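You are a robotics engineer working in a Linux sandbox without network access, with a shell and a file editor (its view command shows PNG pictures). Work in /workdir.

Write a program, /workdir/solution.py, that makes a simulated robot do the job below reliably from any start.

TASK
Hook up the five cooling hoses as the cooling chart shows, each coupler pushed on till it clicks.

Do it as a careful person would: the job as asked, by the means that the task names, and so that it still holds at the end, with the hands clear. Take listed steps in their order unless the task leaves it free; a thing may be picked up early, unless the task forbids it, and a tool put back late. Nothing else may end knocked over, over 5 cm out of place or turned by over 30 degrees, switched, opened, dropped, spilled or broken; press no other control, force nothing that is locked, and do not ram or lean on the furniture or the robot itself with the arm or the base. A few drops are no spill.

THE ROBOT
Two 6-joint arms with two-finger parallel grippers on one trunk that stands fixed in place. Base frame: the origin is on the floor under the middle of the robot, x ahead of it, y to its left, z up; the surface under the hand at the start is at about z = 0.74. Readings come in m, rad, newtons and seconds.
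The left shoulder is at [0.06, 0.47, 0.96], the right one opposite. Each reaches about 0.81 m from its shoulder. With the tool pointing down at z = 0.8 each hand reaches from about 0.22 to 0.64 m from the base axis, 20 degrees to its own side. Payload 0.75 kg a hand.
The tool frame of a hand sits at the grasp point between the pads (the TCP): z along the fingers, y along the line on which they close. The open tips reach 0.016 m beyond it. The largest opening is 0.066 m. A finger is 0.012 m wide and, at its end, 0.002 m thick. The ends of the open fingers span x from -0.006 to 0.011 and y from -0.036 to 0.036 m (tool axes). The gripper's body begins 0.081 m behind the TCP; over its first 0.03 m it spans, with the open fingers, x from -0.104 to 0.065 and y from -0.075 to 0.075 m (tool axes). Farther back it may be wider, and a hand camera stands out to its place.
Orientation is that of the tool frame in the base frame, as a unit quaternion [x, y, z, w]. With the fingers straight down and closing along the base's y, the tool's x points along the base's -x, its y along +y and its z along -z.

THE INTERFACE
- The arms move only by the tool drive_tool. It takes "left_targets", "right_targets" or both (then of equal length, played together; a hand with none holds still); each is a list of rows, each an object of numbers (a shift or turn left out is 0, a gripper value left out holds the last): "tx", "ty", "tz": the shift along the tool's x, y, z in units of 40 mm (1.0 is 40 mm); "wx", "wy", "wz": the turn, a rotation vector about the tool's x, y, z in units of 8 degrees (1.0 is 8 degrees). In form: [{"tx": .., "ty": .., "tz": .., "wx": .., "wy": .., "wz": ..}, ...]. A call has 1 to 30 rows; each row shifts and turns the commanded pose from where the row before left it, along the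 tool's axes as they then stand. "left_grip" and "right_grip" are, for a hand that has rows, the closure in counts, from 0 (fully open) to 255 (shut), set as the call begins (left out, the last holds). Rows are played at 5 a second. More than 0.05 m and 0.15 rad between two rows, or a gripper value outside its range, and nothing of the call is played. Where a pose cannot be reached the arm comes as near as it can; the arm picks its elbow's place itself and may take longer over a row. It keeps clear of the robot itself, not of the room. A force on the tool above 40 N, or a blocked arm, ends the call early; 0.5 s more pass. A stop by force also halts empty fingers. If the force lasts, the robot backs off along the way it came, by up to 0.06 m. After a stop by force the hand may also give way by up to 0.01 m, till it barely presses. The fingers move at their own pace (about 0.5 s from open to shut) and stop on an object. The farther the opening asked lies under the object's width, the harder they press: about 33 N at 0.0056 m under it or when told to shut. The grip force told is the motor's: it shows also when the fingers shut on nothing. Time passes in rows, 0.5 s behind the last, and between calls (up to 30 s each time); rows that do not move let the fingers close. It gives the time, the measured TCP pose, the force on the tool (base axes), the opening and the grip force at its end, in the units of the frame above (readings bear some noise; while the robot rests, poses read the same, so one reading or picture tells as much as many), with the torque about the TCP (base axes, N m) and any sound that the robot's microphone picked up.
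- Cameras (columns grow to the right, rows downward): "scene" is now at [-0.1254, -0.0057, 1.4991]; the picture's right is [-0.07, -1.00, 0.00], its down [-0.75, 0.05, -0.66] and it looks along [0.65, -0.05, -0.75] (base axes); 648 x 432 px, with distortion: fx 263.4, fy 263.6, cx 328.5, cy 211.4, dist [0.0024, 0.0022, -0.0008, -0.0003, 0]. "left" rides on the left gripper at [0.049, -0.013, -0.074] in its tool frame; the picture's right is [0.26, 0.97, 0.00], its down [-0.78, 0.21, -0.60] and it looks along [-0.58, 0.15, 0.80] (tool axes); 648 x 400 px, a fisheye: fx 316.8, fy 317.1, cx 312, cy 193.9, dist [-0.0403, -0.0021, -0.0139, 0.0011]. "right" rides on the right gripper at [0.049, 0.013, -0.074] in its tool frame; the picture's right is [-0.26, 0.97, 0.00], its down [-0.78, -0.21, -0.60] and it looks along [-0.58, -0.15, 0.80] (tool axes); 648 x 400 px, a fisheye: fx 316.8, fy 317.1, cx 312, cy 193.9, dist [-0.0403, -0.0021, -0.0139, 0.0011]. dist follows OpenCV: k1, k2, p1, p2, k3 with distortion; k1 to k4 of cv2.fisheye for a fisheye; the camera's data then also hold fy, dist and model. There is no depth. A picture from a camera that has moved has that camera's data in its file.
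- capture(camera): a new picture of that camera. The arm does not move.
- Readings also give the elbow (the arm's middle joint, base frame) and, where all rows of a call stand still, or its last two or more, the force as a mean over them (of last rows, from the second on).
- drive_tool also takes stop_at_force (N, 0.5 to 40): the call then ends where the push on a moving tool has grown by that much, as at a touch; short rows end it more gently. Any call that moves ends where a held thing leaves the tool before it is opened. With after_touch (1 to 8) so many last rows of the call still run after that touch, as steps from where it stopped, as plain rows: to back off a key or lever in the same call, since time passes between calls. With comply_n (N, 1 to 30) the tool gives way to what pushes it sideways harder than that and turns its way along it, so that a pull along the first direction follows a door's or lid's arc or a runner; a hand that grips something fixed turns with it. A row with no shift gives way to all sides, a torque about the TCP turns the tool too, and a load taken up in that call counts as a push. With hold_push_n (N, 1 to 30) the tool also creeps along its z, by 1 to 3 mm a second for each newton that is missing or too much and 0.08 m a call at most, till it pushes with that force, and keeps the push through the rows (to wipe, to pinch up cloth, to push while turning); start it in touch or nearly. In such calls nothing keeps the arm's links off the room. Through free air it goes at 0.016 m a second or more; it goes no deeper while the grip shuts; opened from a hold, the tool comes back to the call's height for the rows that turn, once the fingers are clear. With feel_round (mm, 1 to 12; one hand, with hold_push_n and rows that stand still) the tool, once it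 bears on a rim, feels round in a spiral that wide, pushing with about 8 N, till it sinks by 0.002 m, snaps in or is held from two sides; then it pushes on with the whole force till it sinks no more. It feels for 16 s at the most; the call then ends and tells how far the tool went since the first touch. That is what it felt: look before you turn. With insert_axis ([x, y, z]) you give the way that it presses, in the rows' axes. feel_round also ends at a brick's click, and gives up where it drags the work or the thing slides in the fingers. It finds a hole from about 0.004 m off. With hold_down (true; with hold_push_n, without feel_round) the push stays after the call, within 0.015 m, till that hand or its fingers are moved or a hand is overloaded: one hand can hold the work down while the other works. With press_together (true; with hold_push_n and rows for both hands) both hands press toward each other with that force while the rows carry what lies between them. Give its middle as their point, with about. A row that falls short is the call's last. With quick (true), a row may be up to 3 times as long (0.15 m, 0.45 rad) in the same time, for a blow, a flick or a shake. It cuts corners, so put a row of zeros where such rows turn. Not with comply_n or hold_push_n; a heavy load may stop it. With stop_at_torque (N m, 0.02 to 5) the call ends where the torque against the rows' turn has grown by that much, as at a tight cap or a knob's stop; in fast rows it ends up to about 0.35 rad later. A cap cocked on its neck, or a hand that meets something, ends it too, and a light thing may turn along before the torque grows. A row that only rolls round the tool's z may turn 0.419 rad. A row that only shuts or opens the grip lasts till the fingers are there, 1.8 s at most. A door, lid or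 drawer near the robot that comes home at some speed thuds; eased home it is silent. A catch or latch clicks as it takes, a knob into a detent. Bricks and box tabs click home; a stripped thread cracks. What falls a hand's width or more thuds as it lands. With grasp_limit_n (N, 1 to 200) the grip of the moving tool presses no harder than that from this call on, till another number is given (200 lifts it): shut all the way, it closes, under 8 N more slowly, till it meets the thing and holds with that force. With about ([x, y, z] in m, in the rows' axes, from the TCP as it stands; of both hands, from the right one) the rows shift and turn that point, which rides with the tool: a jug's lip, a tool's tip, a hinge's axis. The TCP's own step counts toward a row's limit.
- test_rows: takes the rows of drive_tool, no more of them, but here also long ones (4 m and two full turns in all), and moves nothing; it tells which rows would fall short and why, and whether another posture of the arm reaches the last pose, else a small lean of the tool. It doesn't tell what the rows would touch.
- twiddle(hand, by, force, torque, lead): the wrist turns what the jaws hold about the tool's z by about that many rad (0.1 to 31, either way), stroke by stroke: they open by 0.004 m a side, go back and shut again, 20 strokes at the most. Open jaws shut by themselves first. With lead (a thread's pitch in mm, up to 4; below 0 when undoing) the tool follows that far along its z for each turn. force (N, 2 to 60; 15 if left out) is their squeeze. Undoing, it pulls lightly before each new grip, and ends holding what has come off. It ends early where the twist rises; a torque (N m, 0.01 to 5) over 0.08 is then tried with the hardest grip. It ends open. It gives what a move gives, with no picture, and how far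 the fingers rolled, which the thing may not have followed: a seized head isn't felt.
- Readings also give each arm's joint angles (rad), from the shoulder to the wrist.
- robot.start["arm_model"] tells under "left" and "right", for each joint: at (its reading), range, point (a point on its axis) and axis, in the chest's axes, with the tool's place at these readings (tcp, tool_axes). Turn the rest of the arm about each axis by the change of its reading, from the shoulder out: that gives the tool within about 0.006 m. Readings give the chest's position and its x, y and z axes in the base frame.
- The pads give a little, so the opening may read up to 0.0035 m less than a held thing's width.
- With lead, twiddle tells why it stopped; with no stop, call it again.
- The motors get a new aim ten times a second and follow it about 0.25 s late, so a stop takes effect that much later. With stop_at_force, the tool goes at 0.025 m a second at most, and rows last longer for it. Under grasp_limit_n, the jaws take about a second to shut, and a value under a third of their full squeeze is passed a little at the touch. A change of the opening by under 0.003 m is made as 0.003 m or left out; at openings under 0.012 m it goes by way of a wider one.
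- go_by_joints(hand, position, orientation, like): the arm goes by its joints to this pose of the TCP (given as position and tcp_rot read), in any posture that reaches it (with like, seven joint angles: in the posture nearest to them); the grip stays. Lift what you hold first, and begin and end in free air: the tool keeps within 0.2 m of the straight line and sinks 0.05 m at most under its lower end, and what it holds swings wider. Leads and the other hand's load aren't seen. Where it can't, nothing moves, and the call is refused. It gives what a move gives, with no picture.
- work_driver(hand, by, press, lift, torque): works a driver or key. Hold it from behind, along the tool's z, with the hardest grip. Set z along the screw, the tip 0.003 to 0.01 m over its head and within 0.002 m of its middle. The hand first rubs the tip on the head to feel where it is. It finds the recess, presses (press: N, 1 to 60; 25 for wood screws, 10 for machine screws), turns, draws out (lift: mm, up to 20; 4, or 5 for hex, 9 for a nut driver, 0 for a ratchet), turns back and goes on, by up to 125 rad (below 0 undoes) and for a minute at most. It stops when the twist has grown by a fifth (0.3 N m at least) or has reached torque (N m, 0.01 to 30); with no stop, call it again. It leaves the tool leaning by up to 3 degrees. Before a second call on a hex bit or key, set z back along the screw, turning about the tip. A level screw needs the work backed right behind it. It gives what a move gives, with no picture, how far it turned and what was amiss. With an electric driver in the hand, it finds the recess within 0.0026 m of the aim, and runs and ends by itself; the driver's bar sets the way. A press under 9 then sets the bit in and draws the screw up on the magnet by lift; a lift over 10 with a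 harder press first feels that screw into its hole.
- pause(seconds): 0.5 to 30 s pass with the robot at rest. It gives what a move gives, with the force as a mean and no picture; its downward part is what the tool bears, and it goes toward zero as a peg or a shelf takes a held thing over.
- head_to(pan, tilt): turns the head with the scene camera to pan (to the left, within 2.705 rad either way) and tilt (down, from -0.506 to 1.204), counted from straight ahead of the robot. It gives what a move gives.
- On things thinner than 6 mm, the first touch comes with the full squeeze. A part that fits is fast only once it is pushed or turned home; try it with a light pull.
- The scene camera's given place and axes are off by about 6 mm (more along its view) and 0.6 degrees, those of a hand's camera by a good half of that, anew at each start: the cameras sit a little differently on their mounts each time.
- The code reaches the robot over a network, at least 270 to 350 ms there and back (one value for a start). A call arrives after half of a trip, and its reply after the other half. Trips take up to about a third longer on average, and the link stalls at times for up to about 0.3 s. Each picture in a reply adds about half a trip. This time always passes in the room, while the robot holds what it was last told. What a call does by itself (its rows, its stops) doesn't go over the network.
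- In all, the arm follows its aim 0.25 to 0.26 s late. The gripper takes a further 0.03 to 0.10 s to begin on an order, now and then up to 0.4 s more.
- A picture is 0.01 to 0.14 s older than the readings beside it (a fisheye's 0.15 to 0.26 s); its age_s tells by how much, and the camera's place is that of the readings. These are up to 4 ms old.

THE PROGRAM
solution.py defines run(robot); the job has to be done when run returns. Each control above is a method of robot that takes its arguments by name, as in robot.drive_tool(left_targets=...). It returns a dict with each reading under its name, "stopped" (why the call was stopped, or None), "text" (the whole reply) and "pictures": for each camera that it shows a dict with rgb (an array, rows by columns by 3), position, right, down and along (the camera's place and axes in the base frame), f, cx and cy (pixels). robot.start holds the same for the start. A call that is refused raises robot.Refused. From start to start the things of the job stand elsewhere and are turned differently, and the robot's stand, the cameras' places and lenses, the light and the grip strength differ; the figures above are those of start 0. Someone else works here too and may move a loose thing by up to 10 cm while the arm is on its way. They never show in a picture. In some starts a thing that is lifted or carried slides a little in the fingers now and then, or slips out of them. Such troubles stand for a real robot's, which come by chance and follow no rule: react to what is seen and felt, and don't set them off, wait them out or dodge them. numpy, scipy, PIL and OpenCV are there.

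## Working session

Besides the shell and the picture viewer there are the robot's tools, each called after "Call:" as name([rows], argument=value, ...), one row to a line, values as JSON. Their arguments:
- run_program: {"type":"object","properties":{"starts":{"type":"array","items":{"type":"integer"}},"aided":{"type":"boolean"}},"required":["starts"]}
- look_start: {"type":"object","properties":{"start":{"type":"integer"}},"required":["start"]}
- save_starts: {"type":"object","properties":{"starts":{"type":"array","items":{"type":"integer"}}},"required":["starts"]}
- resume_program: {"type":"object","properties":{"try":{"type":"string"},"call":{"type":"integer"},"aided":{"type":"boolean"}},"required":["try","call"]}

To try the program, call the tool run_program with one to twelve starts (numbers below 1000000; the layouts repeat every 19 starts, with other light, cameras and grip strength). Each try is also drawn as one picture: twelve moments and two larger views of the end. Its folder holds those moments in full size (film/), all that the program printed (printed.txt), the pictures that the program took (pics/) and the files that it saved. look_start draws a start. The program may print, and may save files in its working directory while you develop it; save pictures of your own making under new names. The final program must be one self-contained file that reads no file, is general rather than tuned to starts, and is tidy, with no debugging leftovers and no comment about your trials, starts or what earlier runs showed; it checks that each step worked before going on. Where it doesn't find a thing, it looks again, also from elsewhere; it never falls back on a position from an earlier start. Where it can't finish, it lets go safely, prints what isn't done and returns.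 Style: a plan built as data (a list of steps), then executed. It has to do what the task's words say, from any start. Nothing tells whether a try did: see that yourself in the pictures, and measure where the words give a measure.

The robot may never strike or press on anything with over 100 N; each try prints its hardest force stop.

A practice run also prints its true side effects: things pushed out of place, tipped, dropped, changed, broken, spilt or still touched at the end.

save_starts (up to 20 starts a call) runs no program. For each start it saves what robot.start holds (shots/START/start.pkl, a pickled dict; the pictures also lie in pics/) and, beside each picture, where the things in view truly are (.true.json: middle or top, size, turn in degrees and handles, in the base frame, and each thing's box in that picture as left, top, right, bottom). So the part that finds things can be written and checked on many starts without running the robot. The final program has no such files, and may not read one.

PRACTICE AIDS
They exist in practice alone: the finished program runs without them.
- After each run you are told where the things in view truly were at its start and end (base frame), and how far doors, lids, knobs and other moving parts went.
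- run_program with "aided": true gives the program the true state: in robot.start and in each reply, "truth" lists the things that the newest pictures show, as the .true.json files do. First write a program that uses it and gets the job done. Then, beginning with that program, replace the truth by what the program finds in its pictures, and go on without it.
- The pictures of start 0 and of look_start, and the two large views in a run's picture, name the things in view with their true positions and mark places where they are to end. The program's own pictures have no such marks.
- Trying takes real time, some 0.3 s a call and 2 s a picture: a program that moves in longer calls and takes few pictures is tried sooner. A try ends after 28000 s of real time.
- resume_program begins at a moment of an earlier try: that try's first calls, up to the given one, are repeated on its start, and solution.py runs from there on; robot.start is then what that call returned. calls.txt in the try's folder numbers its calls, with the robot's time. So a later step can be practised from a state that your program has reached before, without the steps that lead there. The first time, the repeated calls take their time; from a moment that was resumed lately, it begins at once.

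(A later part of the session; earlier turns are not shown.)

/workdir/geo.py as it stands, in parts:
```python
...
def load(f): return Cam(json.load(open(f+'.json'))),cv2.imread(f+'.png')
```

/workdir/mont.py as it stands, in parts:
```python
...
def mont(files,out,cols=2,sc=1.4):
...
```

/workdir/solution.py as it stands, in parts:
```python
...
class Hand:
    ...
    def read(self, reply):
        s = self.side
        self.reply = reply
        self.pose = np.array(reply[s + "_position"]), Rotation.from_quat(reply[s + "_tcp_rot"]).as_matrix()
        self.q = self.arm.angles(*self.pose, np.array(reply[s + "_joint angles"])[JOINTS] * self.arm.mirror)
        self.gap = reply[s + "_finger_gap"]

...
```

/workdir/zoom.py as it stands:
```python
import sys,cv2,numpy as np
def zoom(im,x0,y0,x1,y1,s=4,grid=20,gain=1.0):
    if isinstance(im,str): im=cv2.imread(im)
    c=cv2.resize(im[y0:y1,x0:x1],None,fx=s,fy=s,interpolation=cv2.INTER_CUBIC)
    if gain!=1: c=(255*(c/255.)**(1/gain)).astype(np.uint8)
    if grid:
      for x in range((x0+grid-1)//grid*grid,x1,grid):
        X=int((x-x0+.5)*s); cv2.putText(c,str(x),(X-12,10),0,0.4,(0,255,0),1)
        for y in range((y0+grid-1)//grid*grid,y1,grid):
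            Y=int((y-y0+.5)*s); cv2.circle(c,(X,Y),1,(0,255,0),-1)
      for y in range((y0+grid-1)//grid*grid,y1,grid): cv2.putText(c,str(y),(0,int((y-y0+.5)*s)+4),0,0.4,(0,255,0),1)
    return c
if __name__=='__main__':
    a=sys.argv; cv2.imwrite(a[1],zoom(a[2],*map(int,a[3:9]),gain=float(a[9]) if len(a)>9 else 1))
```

```bash
cd /workdir; cat src/c_fit.py src/d_models.py
```

```text
# ------------------------------------------------- fitting solids to pictures

BRASS, BLUE, RED, BLACK, WHITE = range(5)
COLOURS = {"blue": BLUE, "red": RED, "black": BLACK}


class View:
    """A picture, split into one channel for each colour that matters."""

    def __init__(self, picture):
        self.camera = Camera(picture)
        rgb = blur(np.asarray(picture["rgb"], np.float32), 0.6)
        top, low = rgb.max(2), rgb.min(2)
        grey = (top - low < 0.2 * top) & (top > 0.55 * np.percentile(top, 97))
        white = np.median(rgb[grey], axis=0) if grey.sum() > 100 else np.full(3, 180.0)
        self.rgb = rgb = (rgb / white).astype(np.float32)
        r, g, b = np.moveaxis(rgb, 2, 0)
        total = r + g + b + 0.15
        light = np.log(rgb.max(2) + 0.12) / 1.3
        self.channels = np.stack([np.clip((np.minimum(r, g) - b) / total / 0.27, 0, 1),
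                                  np.clip((b - r) / total / 0.45, 0, 1),
                                  np.clip(((r - g) / total - 0.15) / 0.4, 0, 1),
                                  -light, light], -1).astype(np.float32)
        self.clear = np.ones(top.shape, np.float32)
        if self.camera.fisheye:
            v, u = np.indices(top.shape)
            self.clear[np.hypot(u - self.camera.centre[0], v - self.camera.centre[1]) > 0.96 * self.camera.f[0]] = 0

    def hide(self, camera, parts, margin=3):
        """Marks the pixels that these solids cover as telling nothing."""
        for corners, _ in parts:
            rim = corners[hull(corners, camera.place, corners.mean(0) - camera.place)[0]]
            rim = np.linspace(rim, np.roll(rim, -1, 0), 8, endpoint=False, axis=1).reshape(-1, 3)
            rim = np.round(camera.pixel(rim)).astype(np.int32)
            cv2.fillPoly(self.clear, [rim], 0)
            cv2.polylines(self.clear, [rim], True, 0, 2 * margin + 1)

    def at(self, pixels, kinds):
        """Each pixel's value in its own channel, and whether it can be seen."""
        u, v = pixels[..., 0], pixels[..., 1]
        kinds = np.broadcast_to(kinds, u.shape)
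        return (map_coordinates(self.channels, [v, u, kinds], order=1, mode="nearest"),
                map_coordinates(self.clear, [v, u], order=0))

    def edges(self, pixels, outward, kinds, reach):
        """Looks along the normals for the place where each colour ends."""
        s = np.arange(-reach - 1.5, reach + 1.6, 0.5)
        grid = pixels[:, None] + outward[:, None] * s[:, None]
        value, clear = self.at(grid, kinds[:, None])
        colour = sample(self.rgb, grid)
        drop = (value[:, :-6] - value[:, 6:]) * clear[:, :-6] * clear[:, 6:]
        steep = np.linalg.norm(colour[:, 2:-4] - colour[:, 4:-2], axis=-1)
        score = np.maximum(drop, 0) ** 2 * steep ** 0.7
        s = s[3:-3]
        row = np.arange(len(pixels))
        best = np.clip(np.argmax(score * np.exp(-(s / reach) ** 2), 1), 1, len(s) - 2)
        a, b, c = (score[row, best + i] for i in (-1, 0, 1))
        peak = (b >= a) & (b >= c)
        offset = s[best] + 0.25 * (a - c) / np.minimum(a - 2 * b + c, -1e-9) * peak
        return offset, ramp(drop[row, best], 0.06, 0.25) * peak, clear[:, len(s) // 2 + 3]


def prism(x0, x1, r0, r1=None, sides=20, phase=0.0, at=(0, 0, 0)):
    a = phase + np.arange(sides) * 2 * np.pi / sides
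    return np.vstack([np.c_[np.full(sides, x), r * np.cos(a), r * np.sin(a)]
                      for x, r in ((x0, r0), (x1, r1 or r0))]) + at


def box(xs, ys, zs):
    return np.array(list(itertools.product(xs, ys, zs)))


def flatten(points, eye, toward):
    """Where points appear from eye on a plane across toward."""
    w = unit(np.asarray(toward, float))
    u = unit(np.cross(w, np.eye(3)[np.argmin(np.abs(w))]))
    d = points - eye
    return np.stack([d @ u, d @ np.cross(w, u)], -1) / np.maximum(d @ w, 1e-4)[..., None]


def hull(corners, eye, toward):
    flat = flatten(corners, eye, toward)
    order = cv2.convexHull((flat * 1000).astype(np.float32), returnPoints=False).ravel()
    return order, flat[order]


def outline(parts, eye, toward, spacing):
    """Points on the visible outlines of convex solids that are listed from near to far.

    Gives for each point its place, a second one along the outline, its colour and its solid.
    """
    rims = [hull(corners, eye, toward) for corners, _ in parts]
    found = []
    for i, ((corners, kind), (order, _)) in enumerate(zip(parts, rims)):
        if kind is None:
            continue
        rim = corners[np.r_[order, order[0]]]
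        run = np.r_[0, np.cumsum(np.linalg.norm(np.diff(unit(rim - eye), axis=0), axis=1) + 1e-9)]
        marks = np.linspace(0, run[-1], 2 * max(8, int(run[-1] / spacing)) + 1)[1::2]
        k = np.searchsorted(run, marks) - 1
        along = rim[k + 1] - rim[k]
        points = rim[k] + along * ((marks - run[k]) / np.diff(run)[k])[:, None]
        found.append((points, points + 1e-4 * unit(along), np.full(len(k), kind), np.full(len(k), i)))
    points, ahead, kinds, owner = map(np.concatenate, zip(*found))
    flat, shown = flatten(points, eye, toward), np.ones(len(points), bool)
    for i, ((_, kind), (_, rim)) in enumerate(zip(parts, rims)):
        side = unit(np.roll(rim, -1, 0) - rim)
        d = flat[:, None] - rim
        inside = (side[:, 0] * d[..., 1] - side[:, 1] * d[..., 0]).min(1) > -0.003
        shown &= ~(inside & ((owner > i) | ((owner < i) & (kinds == kind))))
    return points[shown], ahead[shown], kinds[shown], owner[shown]


def normals(camera, points, ahead):
    pixels = camera.pixel(points)
    t = unit(camera.pixel(ahead) - pixels)
    return pixels, np.stack([t[..., 1], -t[..., 0]], -1)


@dataclass
class Fit:
    x: np.ndarray            # the parameters
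    information: np.ndarray  # their inverse covariance
    support: np.ndarray      # for each outline point in view, how well the picture bears it out
    owner: np.ndarray        # and the solid that it belongs to

    def share(self, solids=None):
        s = self.support if solids is None else self.support[np.isin(self.owner, solids)]
        return s.sum() / max(len(s), 8)


def fit(view, camera_of, outline_of, x, mean, information, reaches, noise=1.5):
    """Moves a model till its outline lies on the picture's edges.

    camera_of(x) is the camera in the model's frame; mean and information are what is known of x.
    """
    x = np.array(x, float)
    for reach in reaches:
        camera = camera_of(x)
        points, ahead, kinds, owner = outline_of(camera.place)
        pixels, outward = normals(camera, points, ahead)
        offset, strength, clear = view.edges(pixels, outward, kinds, reach)
        slope = np.stack([((camera_of(x + 1e-5 * e).pixel(points) - pixels) * outward).sum(1) / 1e-5
                          for e in np.eye(len(x))], 1)
        step, width = np.zeros(len(x)), 0.3 + 0.25 * reach
        for _ in range(6):
            agree = strength / (1 + ((offset - slope @ step) / width) ** 2) ** 2
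            weighted = slope.T * agree / max(noise, width) ** 2
            total = weighted @ slope + information
            step = np.linalg.solve(total, weighted @ offset + information @ (mean - x))
        x = x + step
    support = strength / (1 + ((offset - slope @ step) / 1.5) ** 4)
    return Fit(x, total, support[clear > 0], owner[clear > 0])


def known(*spreads):
    return np.diag(1 / np.square(spreads))


def contrast(view, camera, points, ahead, kinds, gap):
    """For each of many placings of an outline, how much more of its colour it has inside than outside."""
    pixels, outward = normals(camera, points, ahead)
    (inner, a), (outer, b) = (view.at(pixels + outward * gap * s, kinds) for s in (-1, 1))
    return (np.clip(inner - outer, -0.6, 0.6) * a * b).mean(-1)


# ------------------------------------------------------------ shapes (metres)

def finger_parts(gap):
    """The fingers in the tool frame."""
    blade = np.array([[0.0095, 0, 0.016], [-0.0003, 0, 0.016], [0.0095, 0.002, 0.016], [-0.0003, 0.002, 0.016],
                      [0.0218, 0.007, -0.045], [0.0218, 0.0285, -0.045],
                      [-0.0277, 0.0076, -0.06], [-0.0277, 0.0285, -0.06]])
    bulge = prism(0.01, 0.0261, 0.0123)[:, [1, 0, 2]] + [0.0163, 0, -0.0506]
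    return [((v + Y * gap / 2) * [1, k, 1], BLACK) for k in (1, -1) for v in (bulge, blade)]


def palm_parts(gap):
    return [(box([-0.035, 0.022], [k * (gap / 2 + 0.007), k * 0.075], [-0.075, -0.055]), BLACK) for k in (1, -1)]


def mount_of(view, nominal, gap):
    """Where the hand's camera truly sits in the tool frame, from the outline of the fingers."""
    def camera_of(x):
        return nominal.at(nominal.place + x[:3], nominal.axes @ turn(x[3:]))

    def outline_of(eye):
        edge = outline(finger_parts(gap), eye, nominal.axes[:, 2], 0.02)
        return [a[edge[0][:, 2] > -0.052] for a in edge]

    fits = [fit(view, camera_of, outline_of, np.r_[nominal.axes[:, 2] * d, 0, 0, 0], np.zeros(6),
                known(*[0.004] * 3, *[0.004] * 3), (30, 20, 12, 8, 5, 3, 3)) for d in (-0.007, 0, 0.007)]
    best = max(fits, key=Fit.share)
    return camera_of(best.x), best.share()


# A coupler's frame is at its middle, with x toward its mouth.
MOUTH, TAIL, GRIP_AT = 0.022, -0.022, -0.0012
HOSE_LENGTH = 0.36


def coupler_parts(colour):
    return [(prism(-0.034, TAIL, 0.0043), colour), (prism(TAIL, -0.0085, 0.0062), None),
            (prism(-0.0085, 0.006, 0.0109, sides=6, phase=np.pi / 2), BRASS), (prism(0.006, 0.0103, 0.0097), colour),
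            (np.vstack([prism(0.0103, 0.0211, 0.0098), prism(0.0211, MOUTH, 0.0098, 0.0089)]), BRASS)]


def fit_coupler(view, guess, spreads, reaches=(12, 8, 5, 3, 3), starts=((0, 0),)):
    """Refines a coupler's pose. The spreads are for its shift along its own axes, its yaw and its rise."""
    parts, eye = coupler_parts(guess.colour), view.camera

    def moved(x):
        return Coupler(guess.colour, guess.place + frame(guess.yaw, guess.rise) @ x[:3],
                       guess.yaw + x[3], rise=guess.rise + x[4], roll=guess.roll + x[5])

    def camera_of(x):
        c = moved(x)
        axes = c.axes
        return eye.at(axes.T @ (eye.place - c.place), axes.T @ eye.axes)

    def outline_of(place):
        order = sorted(parts, key=lambda part: abs(part[0][:, 0].mean() - place[0]))
        edge = outline(order, place, -place, 0.008)
        return [a[edge[0][:, 0] > -0.0335] for a in edge]

    best = max((fit(view, camera_of, outline_of, [along, 0, 0, 0, rise, roll], [0, 0, 0, 0, 0, roll],
                    known(*spreads, 0.5), reaches)
                for along, rise in starts for roll in (0, np.pi / 6)), key=Fit.share)
    found = moved(best.x)
    found.score = best.support.sum() / max(len(best.support), 60)
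    return found


# The rig's frame is on the table under the middle of the mould's face, with x into the mould.
PORTS = dict(zip("AB123456CD", 0.05 * np.array([5.5, 4.5, 2.5, 1.5, 0.5, -0.5, -1.5, -2.5, -4.5, -5.5])))
PORT_HEIGHT, NIPPLE_TIP, SEATED = 0.045, -0.0219, -0.0335
BODIES = [(box([0, 0.05], [0.1956, 0.3044], [0.0069, 0.0705]), BLUE),
          (box([0, 0.05], [-0.3044, -0.1956], [0.0069, 0.0705]), RED),
          (box([0, 0.13], [-0.154, 0.154], [0, 0.09]), None)]
FRONTS = [(box([-0.0022], [-0.15, 0.15], [0.0688, 0.089]), WHITE), (box([0], [-0.175, 0.175], [0, 0.0165]), BLACK)]


def nipple_parts(port):
    at = (0, PORTS[port], PORT_HEIGHT)
    return [(prism(NIPPLE_TIP, NIPPLE_TIP + 1e-4, 0.0026, at=at), BLACK),
            (np.vstack([prism(NIPPLE_TIP, -0.019, 0.0034, 0.0043, at=at), prism(-0.019, -0.0162, 0.0043, at=at)]), BRASS),
            (prism(-0.0162, -0.0085, 0.0038, at=at), BRASS),
            (prism(-0.0085, -0.001, 0.009, sides=6, phase=np.pi / 2, at=at), BRASS)]


class Rig:
    """The mould between its supply and return blocks."""

    def __init__(self, place, yaw):
        self.place, self.yaw, self.axes = np.array(place), yaw, frame(yaw)
        self.taken = {}     # port: colour of the coupler on it

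    def point(self, local):
        return self.place + np.asarray(local) @ self.axes.T

    def port(self, name, along=0.0):
        return self.point([along, PORTS[name], PORT_HEIGHT])

    def local(self, points):
        return (points - self.place) @ self.axes

    def seen_by(self, camera):
        return camera.at(self.local(camera.place), self.axes.T @ camera.axes)

    def seated_parts(self):
        return [(prism(SEATED - 0.012, 0, 0.012, sides=8, at=(0, PORTS[p], PORT_HEIGHT)), None) for p in self.taken]

    def outline(self, eye, spacing=0.012):
        """The rig's visible edges from a place in its own frame; the long ones are thinned out."""
        near = sorted((p for p in PORTS if p not in self.taken and abs(PORTS[p] - eye[1]) < 2 * abs(eye[0])),
                      key=lambda p: abs(PORTS[p] - eye[1]))
        small = self.seated_parts() + [part for p in near for part in nipple_parts(p)]
        bodies = sorted(BODIES, key=lambda part: abs(part[0][:, 1].mean() - eye[1]))
        edge = outline(small + FRONTS + bodies, eye, X, spacing)
        points, _, kinds, owner = edge
        keep = ((owner < len(small)) | (np.arange(len(owner)) % 3 == 0)) & ~((kinds == WHITE) & (points[:, 2] > 0.085))
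        return [a[keep] for a in edge]

    def hide_in(self, view):
        whole = [(box([-0.002, 0.14], [-0.178, 0.178], [0, 0.0165]), None)]
        view.hide(self.seen_by(view.camera), whole + BODIES + self.seated_parts()
                  + [(prism(NIPPLE_TIP, 0, 0.009, sides=8, at=(0, y, PORT_HEIGHT)), None) for y in PORTS.values()], 1)
```

```bash
cd /workdir; cat src/e_plan.py src/f_scene.py; cat dev.py t.py
```

```text
# ------------------------------------------------- couplers seen from above

LYING = TABLE + 0.0095      # height of a lying coupler's axis
CELL = 0.002


@dataclass
class Coupler:
    colour: int
    place: np.ndarray
    yaw: float
    score: float = 1.0
    rise: float = 0.0
    roll: float = 0.0

    @property
    def axes(self):
        return frame(self.yaw, self.rise, self.roll)

    def point(self, along):
        return self.place + self.axes[:, 0] * along


class Plan:
    """A view redrawn as a map of the table."""

    def __init__(self, view, low, high, level=LYING):
        self.low, self.level = np.array(low, float), level
        self.grid = np.stack(np.meshgrid(np.arange(low[0], high[0], CELL), np.arange(low[1], high[1], CELL),
                                         [level], indexing="ij"), -1)[:, :, 0]
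        pixels = view.camera.pixel(self.grid)
        self.clear = sample(view.clear, pixels) > 0.5
        rgb = sample(view.rgb, pixels)
        top = rgb.max(2)
        bare = self.clear & (top - rgb.min(2) < 0.25 * top) & (top > 0.4)
        rgb = rgb / (np.median(rgb[bare], axis=0) if bare.any() else 1)
        light = np.where(self.clear, rgb[..., 1], 1)
        ground = cv2.medianBlur(np.uint8(np.clip(light * 160, 80, 255)), 31) / 160
        r, g, b = np.moveaxis((rgb / ground[..., None]).astype(np.float32), 2, 0)
        total = r + g + b + 0.3
        dark = ramp(g, 0.85, 0.45)
        brass = ramp((np.minimum(r, g) - b) / total, 0.02, 0.15)
        blue = ramp((b - r) / total, 0.04, 0.15)
        red = ramp((r - g - 0.8 * np.maximum(g - b, 0)) / total, 0.03, 0.13)
        black = ramp(np.maximum(r, b), 0.72, 0.35) * (1 - np.maximum(brass, np.maximum(blue, red)))
        self.maps = np.stack([brass, blue * dark, red * dark, black], -1) * self.clear[..., None]

    def at(self, layer, points):
        cells = (points[..., :2] - self.low) / CELL
        return map_coordinates(layer, [cells[..., 0], cells[..., 1]], order=1, mode="nearest")

    def couplers(self):
        """The couplers in view: brass bodies with a bare ferrule and a hose behind them."""
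        brass = self.maps[..., BRASS]
        spots = self.grid[blur(brass, 2.0) > 0.25]
        if not len(spots):
            return []
        yaws = np.radians(np.arange(-180, 180, 7.5))
        ways = np.array([frame(yaw)[:2, :2].T for yaw in yaws])

        def mean(layer, xs, ys):
            offsets = np.array(list(itertools.product(xs, ys))) / 1000 @ ways
            return self.at(layer, spots[:, None, None, :2] + offsets).mean(-1)

        body = (0.6 * mean(brass, (-7, -2, 3), (-6, 0, 6)) + 0.4 * mean(brass, (15, 19), (-5, 0, 5))
                - 0.3 * mean(brass, (-4, 6, 16), (-15, 15)) - 0.3 * mean(brass, (28,), (-5, 0, 5))
                - 0.5 * mean(brass, (-17, -21), (-2, 2)))
        scores = []
        for k in COLOURS.values():
            layer = self.maps[..., k]
            hose = np.clip(mean(layer, (-27, -32, -37, -43), (-2, 2))
                           - 0.5 * mean(layer, (-27, -35, -43), (-10, 10)), 0, 0.8)
            scores.append(np.sqrt(np.maximum(body, 0) * (hose + 0.05)) - 0.15 * mean(layer, (-15,), (-2, 2)))
        scores, found = np.array(scores), []
        while scores.max() > 0.3:
            k, i, j = np.unravel_index(scores.argmax(), scores.shape)
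            found.append(Coupler(list(COLOURS.values())[k], spots[i].copy(), yaws[j], scores[k, i, j]))
            d = (spots - spots[i]) @ frame(yaws[j])
            scores[:, np.hypot(np.maximum(np.abs(d[:, 0] - 0.004) - 0.011, 0), d[:, 1]) < 0.014] = 0
        return found

    def trace(self, colour, start, way, ends):
        """Follows a hose from start. Gives the cost and path to each (point, way) of ends, then of the best open end."""
        step, bends = 0.008, np.radians([-24, -14, -7, 0, 7, 14, 24])
        own = self.maps[..., colour]
        covered = np.maximum(cv2.dilate(np.delete(self.maps, colour, 2).max(2), np.ones((3, 3))), ~self.clear)
        price = (1 - np.maximum(blur(own, 0.8) * 1.15, 0.62 * covered).clip(0, 1)).astype(np.float32) ** 1.3
        price = cv2.copyMakeBorder(price[1:-1, 1:-1], 1, 1, 1, 1, cv2.BORDER_CONSTANT, value=0.4)
        paths = np.array([[start[:2] + np.array([dx, dy])] for dx in (-0.003, 0, 0.003) for dy in (-0.003, 0, 0.003)])
        ways, costs = np.full(len(paths), way), np.zeros(len(paths))
        best = [(np.inf, None)] * (len(ends) + 1)
        for n in range(1, int(1.2 * HOSE_LENGTH / step)):
            parent = np.repeat(np.arange(len(paths)), len(bends))
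            bend = np.tile(bends, len(paths))
            ways = ways[parent] + bend
            stride = step * np.c_[np.cos(ways), np.sin(ways)]
            tips = paths[parent, -1] + stride
            costs = costs[parent] + 0.5 * (self.at(price, tips) + self.at(price, tips - stride / 2)) + 1.2 * bend ** 2
            order = np.argsort(costs)
            cells = np.round(np.c_[tips[order] / 0.004, wrap(ways[order]) / 0.25]).astype(np.int64) @ [1 << 24, 1 << 12, 1]
            keep = order[np.sort(np.unique(cells, return_index=True)[1])[:2500]]
            paths = np.concatenate([paths[parent[keep]], tips[keep, None]], 1)
            ways, costs = ways[keep], costs[keep]
            if n * step > 0.75 * HOSE_LENGTH:
                misfit = costs + 0.5 * ((n * step - HOSE_LENGTH) / 0.02) ** 2
                totals = [misfit + np.square(paths[:, -1] - point[:2]).sum(1) / 0.008 ** 2
                          + (wrap(ways - out - np.pi) / 0.5) ** 2 for point, out in ends] + [misfit]
                best = [min(old, (total.min(), paths[total.argmin()]), key=lambda pair: pair[0])
                        for old, total in zip(best, totals)]
        return best


# -------------------------------------------------------------- the whole scene

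def find_rig(view):
    """The rig in a scene view, from its blue and its red block; None if they aren't there."""
    plan = Plan(view, (0.35, -0.6), (0.8, 0.6), TABLE + PORT_HEIGHT)
    blue, red = (cv2.blur(plan.maps[..., k], (45, 25)) for k in (BLUE, RED))
    half = round(0.25 / CELL)
    blue, red = (cv2.dilate(m, np.ones((15, 1))) * 0.7 + m * 0.3 for m in (blue, red))
    both = blue[:, 2 * half:] * red[:, :-2 * half]
    if both.max() < 0.1:
        return None
    i, j = np.argwhere(both > 0.9 * both.max()).mean(0)
    place = np.r_[plan.low + np.array([i, j + half]) * CELL - [0.02, 0], TABLE]
    rig, eye = Rig(place, 0.0), view.camera

    def camera_of(x):
        return Rig(place + [*x[:2], 0], x[2]).seen_by(eye.at(eye.place + Z * x[3], eye.axes))

    best = max((fit(view, camera_of, lambda e: rig.outline(e, 0.003), [d, 0, yaw, 0], np.zeros(4),
                    known(0.03, 0.03, 0.1, 0.01), (8, 6, 4, 3, 2, 2))
                for d in (-0.015, 0, 0.015) for yaw in (-0.06, 0, 0.06)), key=Fit.share)
    return Rig(place + [*best.x[:2], 0], best.x[2]) if best.share() > 0.25 else None


def align_scene(view, rig, shift):
    """The scene camera, corrected so that it shows the rig where the hands found it; shift is a first guess."""
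    eye = view.camera

    def corrected(x):
        return eye.at(eye.place + x[:3], turn(x[3:]) @ eye.axes)

    best = fit(view, lambda x: rig.seen_by(corrected(x)), lambda e: rig.outline(e, 0.003), [*shift, 0, 0, 0],
               np.zeros(6), known(0.01, 0.01, 0.01, 0.008, 0.008, 0.008), (6, 4, 3, 2, 2))
    return corrected(best.x)


@dataclass
class Hose:
    colour: int
    ends: list          # each a loose Coupler, the name of the port that it is on, or None if it isn't seen
    path: np.ndarray    # on the map, from the first end to the second
    doubt: float        # near 0 if no other way of pairing the ends comes into question


def pairings(items):
    """All ways to split items into pairs and singles."""
    if not items:
        yield []
        return
    for other in [None] + items[1:]:
        for rest in pairings([i for i in items[1:] if i != other]):
            yield [(items[0], other)] + rest


def find_hoses(plan, camera, rig, counts):
    """The hoses on a map, each with its ends. counts tells how many there are of each colour."""
    hoses, loose = [], plan.couplers()
    loose = [c for c in loose if rig.local(c.place)[0] < -0.005 or abs(rig.local(c.place)[1]) > 0.31]
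    for colour, count in counts.items():
        ends = [p for p in rig.taken if rig.taken[p] == colour]
        tails = [camera.on_level(camera.pixel([rig.port(p, SEATED + TAIL - d) for d in (0, 0.01)]), plan.level)
                 for p in ends]
        tails = [(a, heading(b - a)) for a, b in tails]
        for c in [c for c in loose if c.colour == colour][:2 * count - len(ends)]:
            ends.append(c)
            tails.append((c.point(TAIL), c.yaw + np.pi))
        traces = [plan.trace(colour, *tail, tails) for tail in tails]

        def link(i, j):
            if j is None:
                return traces[i][-1][0] + 6, traces[i][-1][1]
            there, back = traces[i][j], traces[j][i]
            return (there[0], there[1]) if there[0] <= back[0] else (back[0], back[1][::-1])

        options = sorted(((sum(link(*pair)[0] for pair in pairs), pairs) for pairs in pairings(list(range(len(ends))))),
                         key=lambda option: option[0])
        least, pairs = options[0]
        for i, j in pairs:
            rivals = [cost for cost, other in options
                      if any(b is not None and (a, b) != (i, j) and {a, b} & {i, j} for a, b in other)]
            doubt = np.exp((least - min(rivals, default=np.inf)) / 2) if count > 1 else 0.0
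            hoses.append(Hose(colour, [ends[i], None if j is None else ends[j]], link(i, j)[1], doubt))
    return hoses
import glob,pickle
src=''.join(open(f).read() for f in sorted(glob.glob('/workdir/src/[a-y]_*.py')) if 'hand0' not in f)
open('/tmp/lib.py','w').write(src)
exec(compile(src,'/tmp/lib.py','exec'))
from mont import mont
from zoom import zoom
np.set_printoptions(suppress=True,linewidth=170,precision=4)
def rpose(r,s): return np.array(r[s+'_position']),Rotation.from_quat(r[s+'_tcp_rot']).as_matrix()
def draw(view,camera,ol,sc=3,roi=None,im=None):
    im=np.asarray(view.camera.picture['rgb'])[...,::-1].copy()
    px,n=normals(camera,ol[0],ol[1])
    off,st,cl=view.edges(px,n,ol[2],2.5)
    if roi is None: roi=(0,0,im.shape[1],im.shape[0])
    if np.isscalar(roi):
        c=np.median(px,0).astype(int);x0=int(np.clip(c[0]-roi,0,im.shape[1]-2*roi));y0=int(np.clip(c[1]-roi,0,im.shape[0]-2*roi));roi=(x0,y0,x0+2*roi,y0+2*roi)
    im=zoom(im,*roi,sc,0,1.3)
    for p,o,s,c in zip(px,off,st,cl):
        q=((p-roi[:2]+.5)*sc-.5)
        cv2.circle(im,tuple(np.round(q*8).astype(int).tolist()),10,(255,255,0) if not c else (0,255,0) if s>.5 and abs(o)<1.2 else (255,0,255),-1,cv2.LINE_AA,3)
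    return im
def drawplan(P,hoses,sc=1.5):
    m=np.clip(P.maps[...,[1,0,2]]+P.maps[...,[0]]*[0,0,1]+P.maps[...,[3]]*.6+~P.clear[...,None]*.15,0,1)
    im=cv2.resize((m[::-1,::-1]*255).astype(np.uint8),None,fx=sc,fy=sc);H,W=P.clear.shape
    f=lambda p:np.round((np.array([W,H])-.5-((np.asarray(p)[...,:2]-P.low)/CELL)[...,::-1])*sc-.5).astype(np.int32)
    for h in hoses:
        cv2.polylines(im,[f(h.path)],False,(0,255,0),1)
        for e in h.ends:
            if isinstance(e,Coupler): cv2.arrowedLine(im,tuple(f(e.point(TAIL)).tolist()),tuple(f(e.point(.03)).tolist()),(255,0,255),1)
    return im
exec(open('dev.py').read())
import time
ims=[]
for s in range(10):
    r=pickle.load(open(f'runs/004_start{s}/log.pkl','rb'))[1]
    t=time.time();v=View(r['pictures']['scene']);rig=find_rig(v);t1=time.time()-t
    v.camera=align_scene(v,rig,[0,0,0]);rig.hide_in(v)
    P=Plan(v,(.15,-.62),(.62,.62));H=find_hoses(P,v.camera,rig,{BLUE:2,RED:2,BLACK:1});t=time.time()-t
    cs=[e for h in H for e in h.ends if e]
    T=[t for t in r['truth'] if 'coupler' in t['name']];tp=np.array([t['centre'] for t in T])
    out=[];ex=[]
    for c in cs:
        d=np.linalg.norm(tp[:,:2]-c.place[:2],axis=1);k=d.argmin()
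        if d[k]<.03: out.append(np.r_[(c.place-tp[k])[:2]*1000,np.degrees(wrap(c.yaw-np.radians(T[k]['yaw']+90))),c.score,COLOURS[T[k]['name'].split()[0]]==c.colour])
        else: ex.append((c.place[:2].round(2).tolist(),round(float(c.score),2)))
    o=np.array(out);print(s,rig.place[:2],np.degrees(rig.yaw).round(1),len(o),'mean',o.mean(0).round(1),'maxdev',np.abs(o-o.mean(0)).max(0).round(1),'minscore',o[:,3].min().round(2),ex,round(t1,1),round(t,1))
    print('    ',[(len(h.path)*8-8,round(float(h.doubt),3)) for h in H])
    ims.append(drawplan(P,H,1.4))
mont(ims,'v/a.png',2,1)
```

```bash
cd /workdir; cat x7.py; cat x9.py; cat xlib.py; cat data.py mont.py zoom.py
```

```text
KP=np.array([78,200,190,40,90,25.])
def run(robot):
    log=[]
    st=robot.start
    A=Arm(st,'right')
    cmd={'right':(np.array([.514,-.1842,.7896]),ori(-4,30))}
    def go(h,p,R,tag='',n=None,step=.04,**kw):
        p=np.array(p,float)
        r=robot.drive_tool(**{h+'_targets':rows_to(*cmd[h],p,R,n=n,step=step)},**kw)
        cmd[h]=(p,R)
        if r['stopped']: cmd[h]=pose(r,h)
        pm,Rm=pose(r,h)
        r['cmd']=(p,R); r['tag']=tag
        print(tag,'cmd',np.round(p*1000),'pos',np.round((pm)*1000,1),np.round(np.degrees(Rot.from_matrix(Rm@ori(-4,30).T).as_rotvec()),1),r[h+'_wrist_force'],r[h+'_finger_gap'],r['stopped'] or '',{k:v for k,v in r.items() if k not in st and k not in('cmd','tag') and 'allow' not in k and 'mean' not in k},[(t['centre'],t['yaw'],t['tilt']) for t in r['truth'] if t['name']=='red hose coupler' and t['centre'][1]<-0.12] if 'truth' in r else '')
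        log.append(r); return r
    def cap(c):
        r=robot.capture(camera=c); log.append(r)
    p0,R0=pose(st,'right');qr=np.array(st['right_joint angles'])[J]
    q0=A.ik(p0,R0,qr);dq=A.ik(*cmd['right'],qr)-q0
    a=np.array([1,0,0.]);r=st
    for F in (0,0,2,4,6,8,10,12,14,16,18,20,22,24,12,0):
        s=pose(r,'right')[0][0]-p0[0]+(.002 if F<3 else .001)
        q=A.ik(p0+a*s,R0,q0);Jm=A.fk(q)[2]
        w=np.r_[a*F,np.cross([0,0,-.007],a*F)]
        p,R,_=A.fk(q+dq+Jm.T@w/KP)
        r=go('right',p,R,str(F),n=3)
        if r['stopped']: break
    cap('right')
    go('right',*cmd['right'],right_grip=120);cap('right')
    go('right',cmd['right'][0]+[-.03,0,.06],R);cap('right');cap('scene')
    pickle.dump(log,open('log.pkl','wb'))

import pickle
def run(robot):
    H={s:Hand(robot,s) for s in SIDES};log=[]
    def park(h): h.jump(np.array([.3,.5*SIDES[h.side],1.05]),leaning(0))
    def cap(h,**kw):
        r=robot.capture(camera=h.side);log.append(dict(side=h.side,reply=r,pose=h.pose,gap=h.gap,**kw))
    for h in H.values(): park(h)
    robot.head_to(pan=0,tilt=0.9)
    sc=robot.capture(camera='scene');d=sc['pictures']['scene'];c=Camera(d);im=d['rgb'].astype(np.float32)
    gx,gy=np.meshgrid(np.arange(.75,.15,-.002),np.arange(.55,-.55,-.002),indexing='ij')
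    t=sample(im,c.pixel(np.stack([gx,gy,gx*0+.785],-1)));out=[]
    for s in (t[...,2]-t[...,0],t[...,0]-t[...,1]*1.5):
        m=(s>35).astype(np.uint8);m=cv2.morphologyEx(m,cv2.MORPH_CLOSE,np.ones((5,5)));m=cv2.morphologyEx(m,cv2.MORPH_OPEN,np.ones((11,11)))
        n,l,st,ce=cv2.connectedComponentsWithStats(m);i=1+np.argmax(st[1:,4]);out.append((.75-ce[i,1]*.002,.55-ce[i,0]*.002))
    rig=np.mean(out,0)-[.012,0]
    cs=[t for t in sc['truth'] if 'coupler' in t['name']]
    cs.sort(key=lambda t:-t['centre'][1])
    P=np.radians(30)
    try:
      for s,h in H.items():
        k=SIDES[s]
        h.jump(np.array([.45,.42*k,.90]),leaning(np.radians(10)))
        for g in (0,120,175,255):
            h.drive([h.aim]*3,grip=g);cap(h,tag='fingers')
        for t in (cs[::k][1],cs[::k][2],cs[::k][4]):
            F=frame(np.radians(t['yaw']+90));R=F@leaning(P);c=np.array(t['centre'])
            if h.arm.stretch(c,R)>.97: continue
            h.move(h.aim[0]+[0,0,max(0,.86-h.aim[0][2])],h.aim[1],grip=120)
            h.jump(c+F@[-.015,0,.13],R)
            for off in ([-.015,0,.07],[-.006,0,.04]):
                h.move(c+F@off,R,step=.015);cap(h,tag='coupler',target=t)
        h.move(h.aim[0]+[0,0,.06],h.aim[1],grip=175)
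        first=True
        for y in (.275,.125,.025):
            port=np.array([rig[0]-.021,rig[1]+k*y,.785])
            for roll in (0,10,20,30):
                R=frame(0,0,-k*np.radians(roll))@leaning(P)
                if h.arm.stretch(port-[.01,0,0],R)<.96: break
            if first: h.jump(port+[-.07,0,.12],R)
            first=False
            for off in ([-.07,0,.06],[-.057,0,.03],[-.042,0,0.002]):
                h.move(port+off,R,step=.015);cap(h,tag='port',port=k*y,rig=rig,roll=roll)
            h.move(port+[-.07,0,.06],R)
        h.move(h.aim[0]+[-.05,0,.06],R);park(h)
    finally:
        pickle.dump(dict(start=robot.start,scene=sc,log=log,moves={s:h.log for s,h in H.items()}),open('log.pkl','wb'))
import numpy as np, pickle, time
from scipy.spatial.transform import Rotation as Rot
DOWN=np.diag([-1.,1.,-1.])
def pose(r,h): return np.array(r[h+'_position']),Rot.from_quat(r[h+'_tcp_rot']).as_matrix()
def rows_to(p0,R0,p1,R1,step=0.04,astep=0.13,n=None):
    rv=Rot.from_matrix(R0.T@R1).as_rotvec()
    n=n or int(max(1,np.ceil(np.linalg.norm(p1-p0)/step),np.ceil(np.linalg.norm(rv)/astep)))
    out=[];R=R0
    for i in range(n):
        t=R.T@(p1-p0)/n/0.04; w=rv/n/np.radians(8)
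        out.append(dict(tx=t[0],ty=t[1],tz=t[2],wx=w[0],wy=w[1],wz=w[2]))
        R=R@Rot.from_rotvec(rv/n).as_matrix()
    return [{k:float(v) for k,v in o.items()} for o in out]
def ori(yaw=0,pitch=0):
    return Rot.from_euler('z',yaw,degrees=True).as_matrix()@Rot.from_euler('y',-pitch,degrees=True).as_matrix()@DOWN
import os
def mounts(D):
    out={}
    for side in SIDES:
        L=[l for l in D['log'] if l['tag']=='fingers' and l['side']==side][:3]
        c=Camera(L[0]['reply']['pictures'][side]);p,R=L[0]['pose'];c=c.at(np.array([.0486,-.0133*SIDES[side],-.0739]),R.T@c.axes)
        out[side]=mount_of(View(L[1]['reply']['pictures'][side]),c,L[1]['gap'])[0]
    return out
def hview(l,M):
    v=View(l['reply']['pictures'][l['side']]);m=M[l['side']];v.hide(m,finger_parts(l['gap'])+palm_parts(l['gap']))
    p,R=l['pose'];v.camera=m.at(p+R@m.place,R@m.axes);v.camera.picture=l['reply']['pictures'][l['side']];return v
import sys,cv2,numpy as np
def mont(files,out,cols=2,sc=1.4):
    ims=[cv2.imread(f) if isinstance(f,str) else f for f in files]
    H=max(i.shape[0] for i in ims);W=max(i.shape[1] for i in ims)
    ims=[cv2.copyMakeBorder(i,0,H-i.shape[0],0,W-i.shape[1],cv2.BORDER_CONSTANT) for i in ims]
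    for i,f in zip(ims,files):
        if isinstance(f,str): cv2.putText(i,f.split('/')[-1][:-4],(5,15),0,0.5,(0,255,255),1)
    while len(ims)%cols: ims.append(ims[0]*0)
    m=np.vstack([np.hstack(ims[k:k+cols]) for k in range(0,len(ims),cols)])
    cv2.imwrite(out,cv2.resize(m,None,fx=sc,fy=sc,interpolation=cv2.INTER_CUBIC if sc>1 else cv2.INTER_AREA))
if __name__=='__main__':
    mont(sys.argv[4:],sys.argv[1],int(sys.argv[2]),float(sys.argv[3]))
import sys,cv2,numpy as np
def zoom(im,x0,y0,x1,y1,s=4,grid=20,gain=1.0):
    if isinstance(im,str): im=cv2.imread(im)
    c=cv2.resize(im[y0:y1,x0:x1],None,fx=s,fy=s,interpolation=cv2.INTER_CUBIC)
    if gain!=1: c=(255*(c/255.)**(1/gain)).astype(np.uint8)
    if grid:
      for x in range((x0+grid-1)//grid*grid,x1,grid):
        X=int((x-x0+.5)*s); cv2.putText(c,str(x),(X-12,10),0,0.4,(0,255,0),1)
        for y in range((y0+grid-1)//grid*grid,y1,grid):
            Y=int((y-y0+.5)*s); cv2.circle(c,(X,Y),1,(0,255,0),-1)
      for y in range((y0+grid-1)//grid*grid,y1,grid): cv2.putText(c,str(y),(0,int((y-y0+.5)*s)+4),0,0.4,(0,255,0),1)
    return c
if __name__=='__main__':
    a=sys.argv; cv2.imwrite(a[1],zoom(a[2],*map(int,a[3:9]),gain=float(a[9]) if len(a)>9 else 1))
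```

View /workdir/start0/pics/000_scene.png

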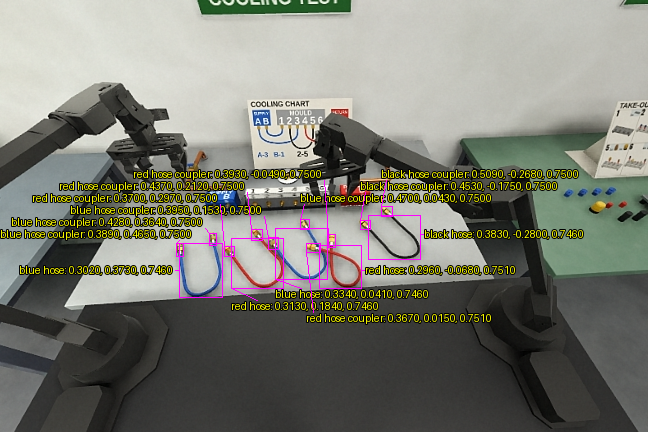

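```bash
cd /workdir; grep -n "class Hand" -A95 solution.py; python3 - <<'E'
exec(open('dev.py').read())
ims=[]
for s in range(10):
    r=pickle.load(open(f'runs/004_start{s}/log.pkl','rb'))[1]
    im=np.asarray(r['pictures']['scene']['rgb'])[...,::-1].copy()
    ims.append(zoom(im,190,60,430,220,2.5,0))
mont(ims[:9],'v/a.png',3,1)
print(r['pictures']['scene'].keys(), im.shape)
print([t for t in r['truth'] if 'coupler' not in t['name'] and 'hose' not in t['name']])
E
```

```text
189:class Hand:
190-    def __init__(self, robot, side):
191-        self.robot, self.side = robot, side
192-        self.arm = Arm(robot.start, side)
193-        self.read(robot.start)
194-        self.aim = self.pose
195-        self.log=[]
196-
197-    def read(self, reply):
198-        s = self.side
199-        self.reply = reply
200-        self.pose = np.array(reply[s + "_position"]), Rotation.from_quat(reply[s + "_tcp_rot"]).as_matrix()
201-        self.q = self.arm.angles(*self.pose, np.array(reply[s + "_joint angles"])[JOINTS] * self.arm.mirror)
202-        self.gap = reply[s + "_finger_gap"]
203-
204-    def drive(self, poses, grip=None, **options):
205-        for first in range(0, len(poses), 30):
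206-            rows = []
207-            for place, axes in poses[first:first + 30]:
208-                shift = self.aim[1].T @ (place - self.aim[0]) / 0.04
209-                swing = turn_of(self.aim[1].T @ axes) / np.radians(8)
210-                rows.append(dict(zip(("tx", "ty", "tz", "wx", "wy", "wz"), map(float, [*shift, *swing]))))
211-                self.aim = place, axes
212-            if grip is not None:
213-                options[self.side + "_grip"] = grip
214-            q0=self.q
215-            self.read(self.robot.drive_tool(**{self.side + "_targets": rows}, **options))
216-            self.log.append((q0,self.arm.angles(*self.aim,self.q),self.q,self.reply['stopped'],len(rows)))
217-            if self.reply["stopped"]:
218-                print('stopped',self.reply['stopped'])
219-                self.aim = self.pose
220-                return False
221-        return True
222-
223-    def move(self, place, axes, step=0.03, **options):
224-        return self.drive(between(self.aim, (place, axes), step), **options)
225-
226-    def jump(self, place, axes):
227-        q = self.arm.angles(place, axes)
228-        like = np.insert(q * self.arm.mirror, 2, 0.0)
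229-        self.read(self.robot.go_by_joints(hand=self.side, position=place.tolist(), like=like.tolist(),
230-                                          orientation=Rotation.from_matrix(axes).as_quat().tolist()))
231-        self.aim = place, axes
232-        print('jump',self.side,np.round(q,2),np.round(self.q-q,3),self.reply['time_s'],self.reply['stopped'])
233-
234-import pickle
235-def run(robot):
236-    H={s:Hand(robot,s) for s in SIDES};log=[]
237-    def park(h): h.jump(np.array([.3,.5*SIDES[h.side],1.05]),leaning(0))
238-    def cap(h,**kw):
239-        r=robot.capture(camera=h.side);log.append(dict(side=h.side,reply=r,pose=h.pose,gap=h.gap,**kw))
240-    for h in H.values(): park(h)
241-    robot.head_to(pan=0,tilt=0.9)
242-    sc=robot.capture(camera='scene');d=sc['pictures']['scene'];c=Camera(d);im=d['rgb'].astype(np.float32)
243-    gx,gy=np.meshgrid(np.arange(.75,.15,-.002),np.arange(.55,-.55,-.002),indexing='ij')
244-    t=sample(im,c.pixel(np.stack([gx,gy,gx*0+.785],-1)));out=[]
245-    for s in (t[...,2]-t[...,0],t[...,0]-t[...,1]*1.5):
246-        m=(s>35).astype(np.uint8);m=cv2.morphologyEx(m,cv2.MORPH_CLOSE,np.ones((5,5)));m=cv2.morphologyEx(m,cv2.MORPH_OPEN,np.ones((11,11)))
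247-        n,l,st,ce=cv2.connectedComponentsWithStats(m);i=1+np.argmax(st[1:,4]);out.append((.75-ce[i,1]*.002,.55-ce[i,0]*.002))
248-    rig=np.mean(out,0)-[.012,0]
249-    cs=[t for t in sc['truth'] if 'coupler' in t['name']]
250-    cs.sort(key=lambda t:-t['centre'][1])
251-    P=np.radians(30)
252-    try:
253-      for s,h in H.items():
254-        k=SIDES[s]
255-        h.jump(np.array([.45,.42*k,.90]),leaning(np.radians(10)))
256-        for g in (0,120,175,255):
257-            h.drive([h.aim]*3,grip=g);cap(h,tag='fingers')
258-        for t in (cs[::k][1],cs[::k][2],cs[::k][4]):
259-            F=frame(np.radians(t['yaw']+90));R=F@leaning(P);c=np.array(t['centre'])
260-            if h.arm.stretch(c,R)>.97: continue
261-            h.move(h.aim[0]+[0,0,max(0,.86-h.aim[0][2])],h.aim[1],grip=120)
262-            h.jump(c+F@[-.015,0,.13],R)
263-            for off in ([-.015,0,.07],[-.006,0,.04]):
264-                h.move(c+F@off,R,step=.015);cap(h,tag='coupler',target=t)
265-        h.move(h.aim[0]+[0,0,.06],h.aim[1],grip=175)
266-        first=True
267-        for y in (.275,.125,.025):
268-            port=np.array([rig[0]-.021,rig[1]+k*y,.785])
269-            for roll in (0,10,20,30):
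270-                R=frame(0,0,-k*np.radians(roll))@leaning(P)
271-                if h.arm.stretch(port-[.01,0,0],R)<.96: break
272-            if first: h.jump(port+[-.07,0,.12],R)
273-            first=False
274-            for off in ([-.07,0,.06],[-.057,0,.03],[-.042,0,0.002]):
275-                h.move(port+off,R,step=.015);cap(h,tag='port',port=k*y,rig=rig,roll=roll)
276-            h.move(port+[-.07,0,.06],R)
277-        h.move(h.aim[0]+[-.05,0,.06],R);park(h)
278-    finally:
279-        pickle.dump(dict(start=robot.start,scene=sc,log=log,moves={s:h.log for s,h in H.items()}),open('log.pkl','wb'))
dict_keys(['position', 'right', 'down', 'along', 'f', 'cx', 'cy', 'fy', 'dist', 'model', 'age_s', 'rgb']) (432, 648, 3)
[]
```

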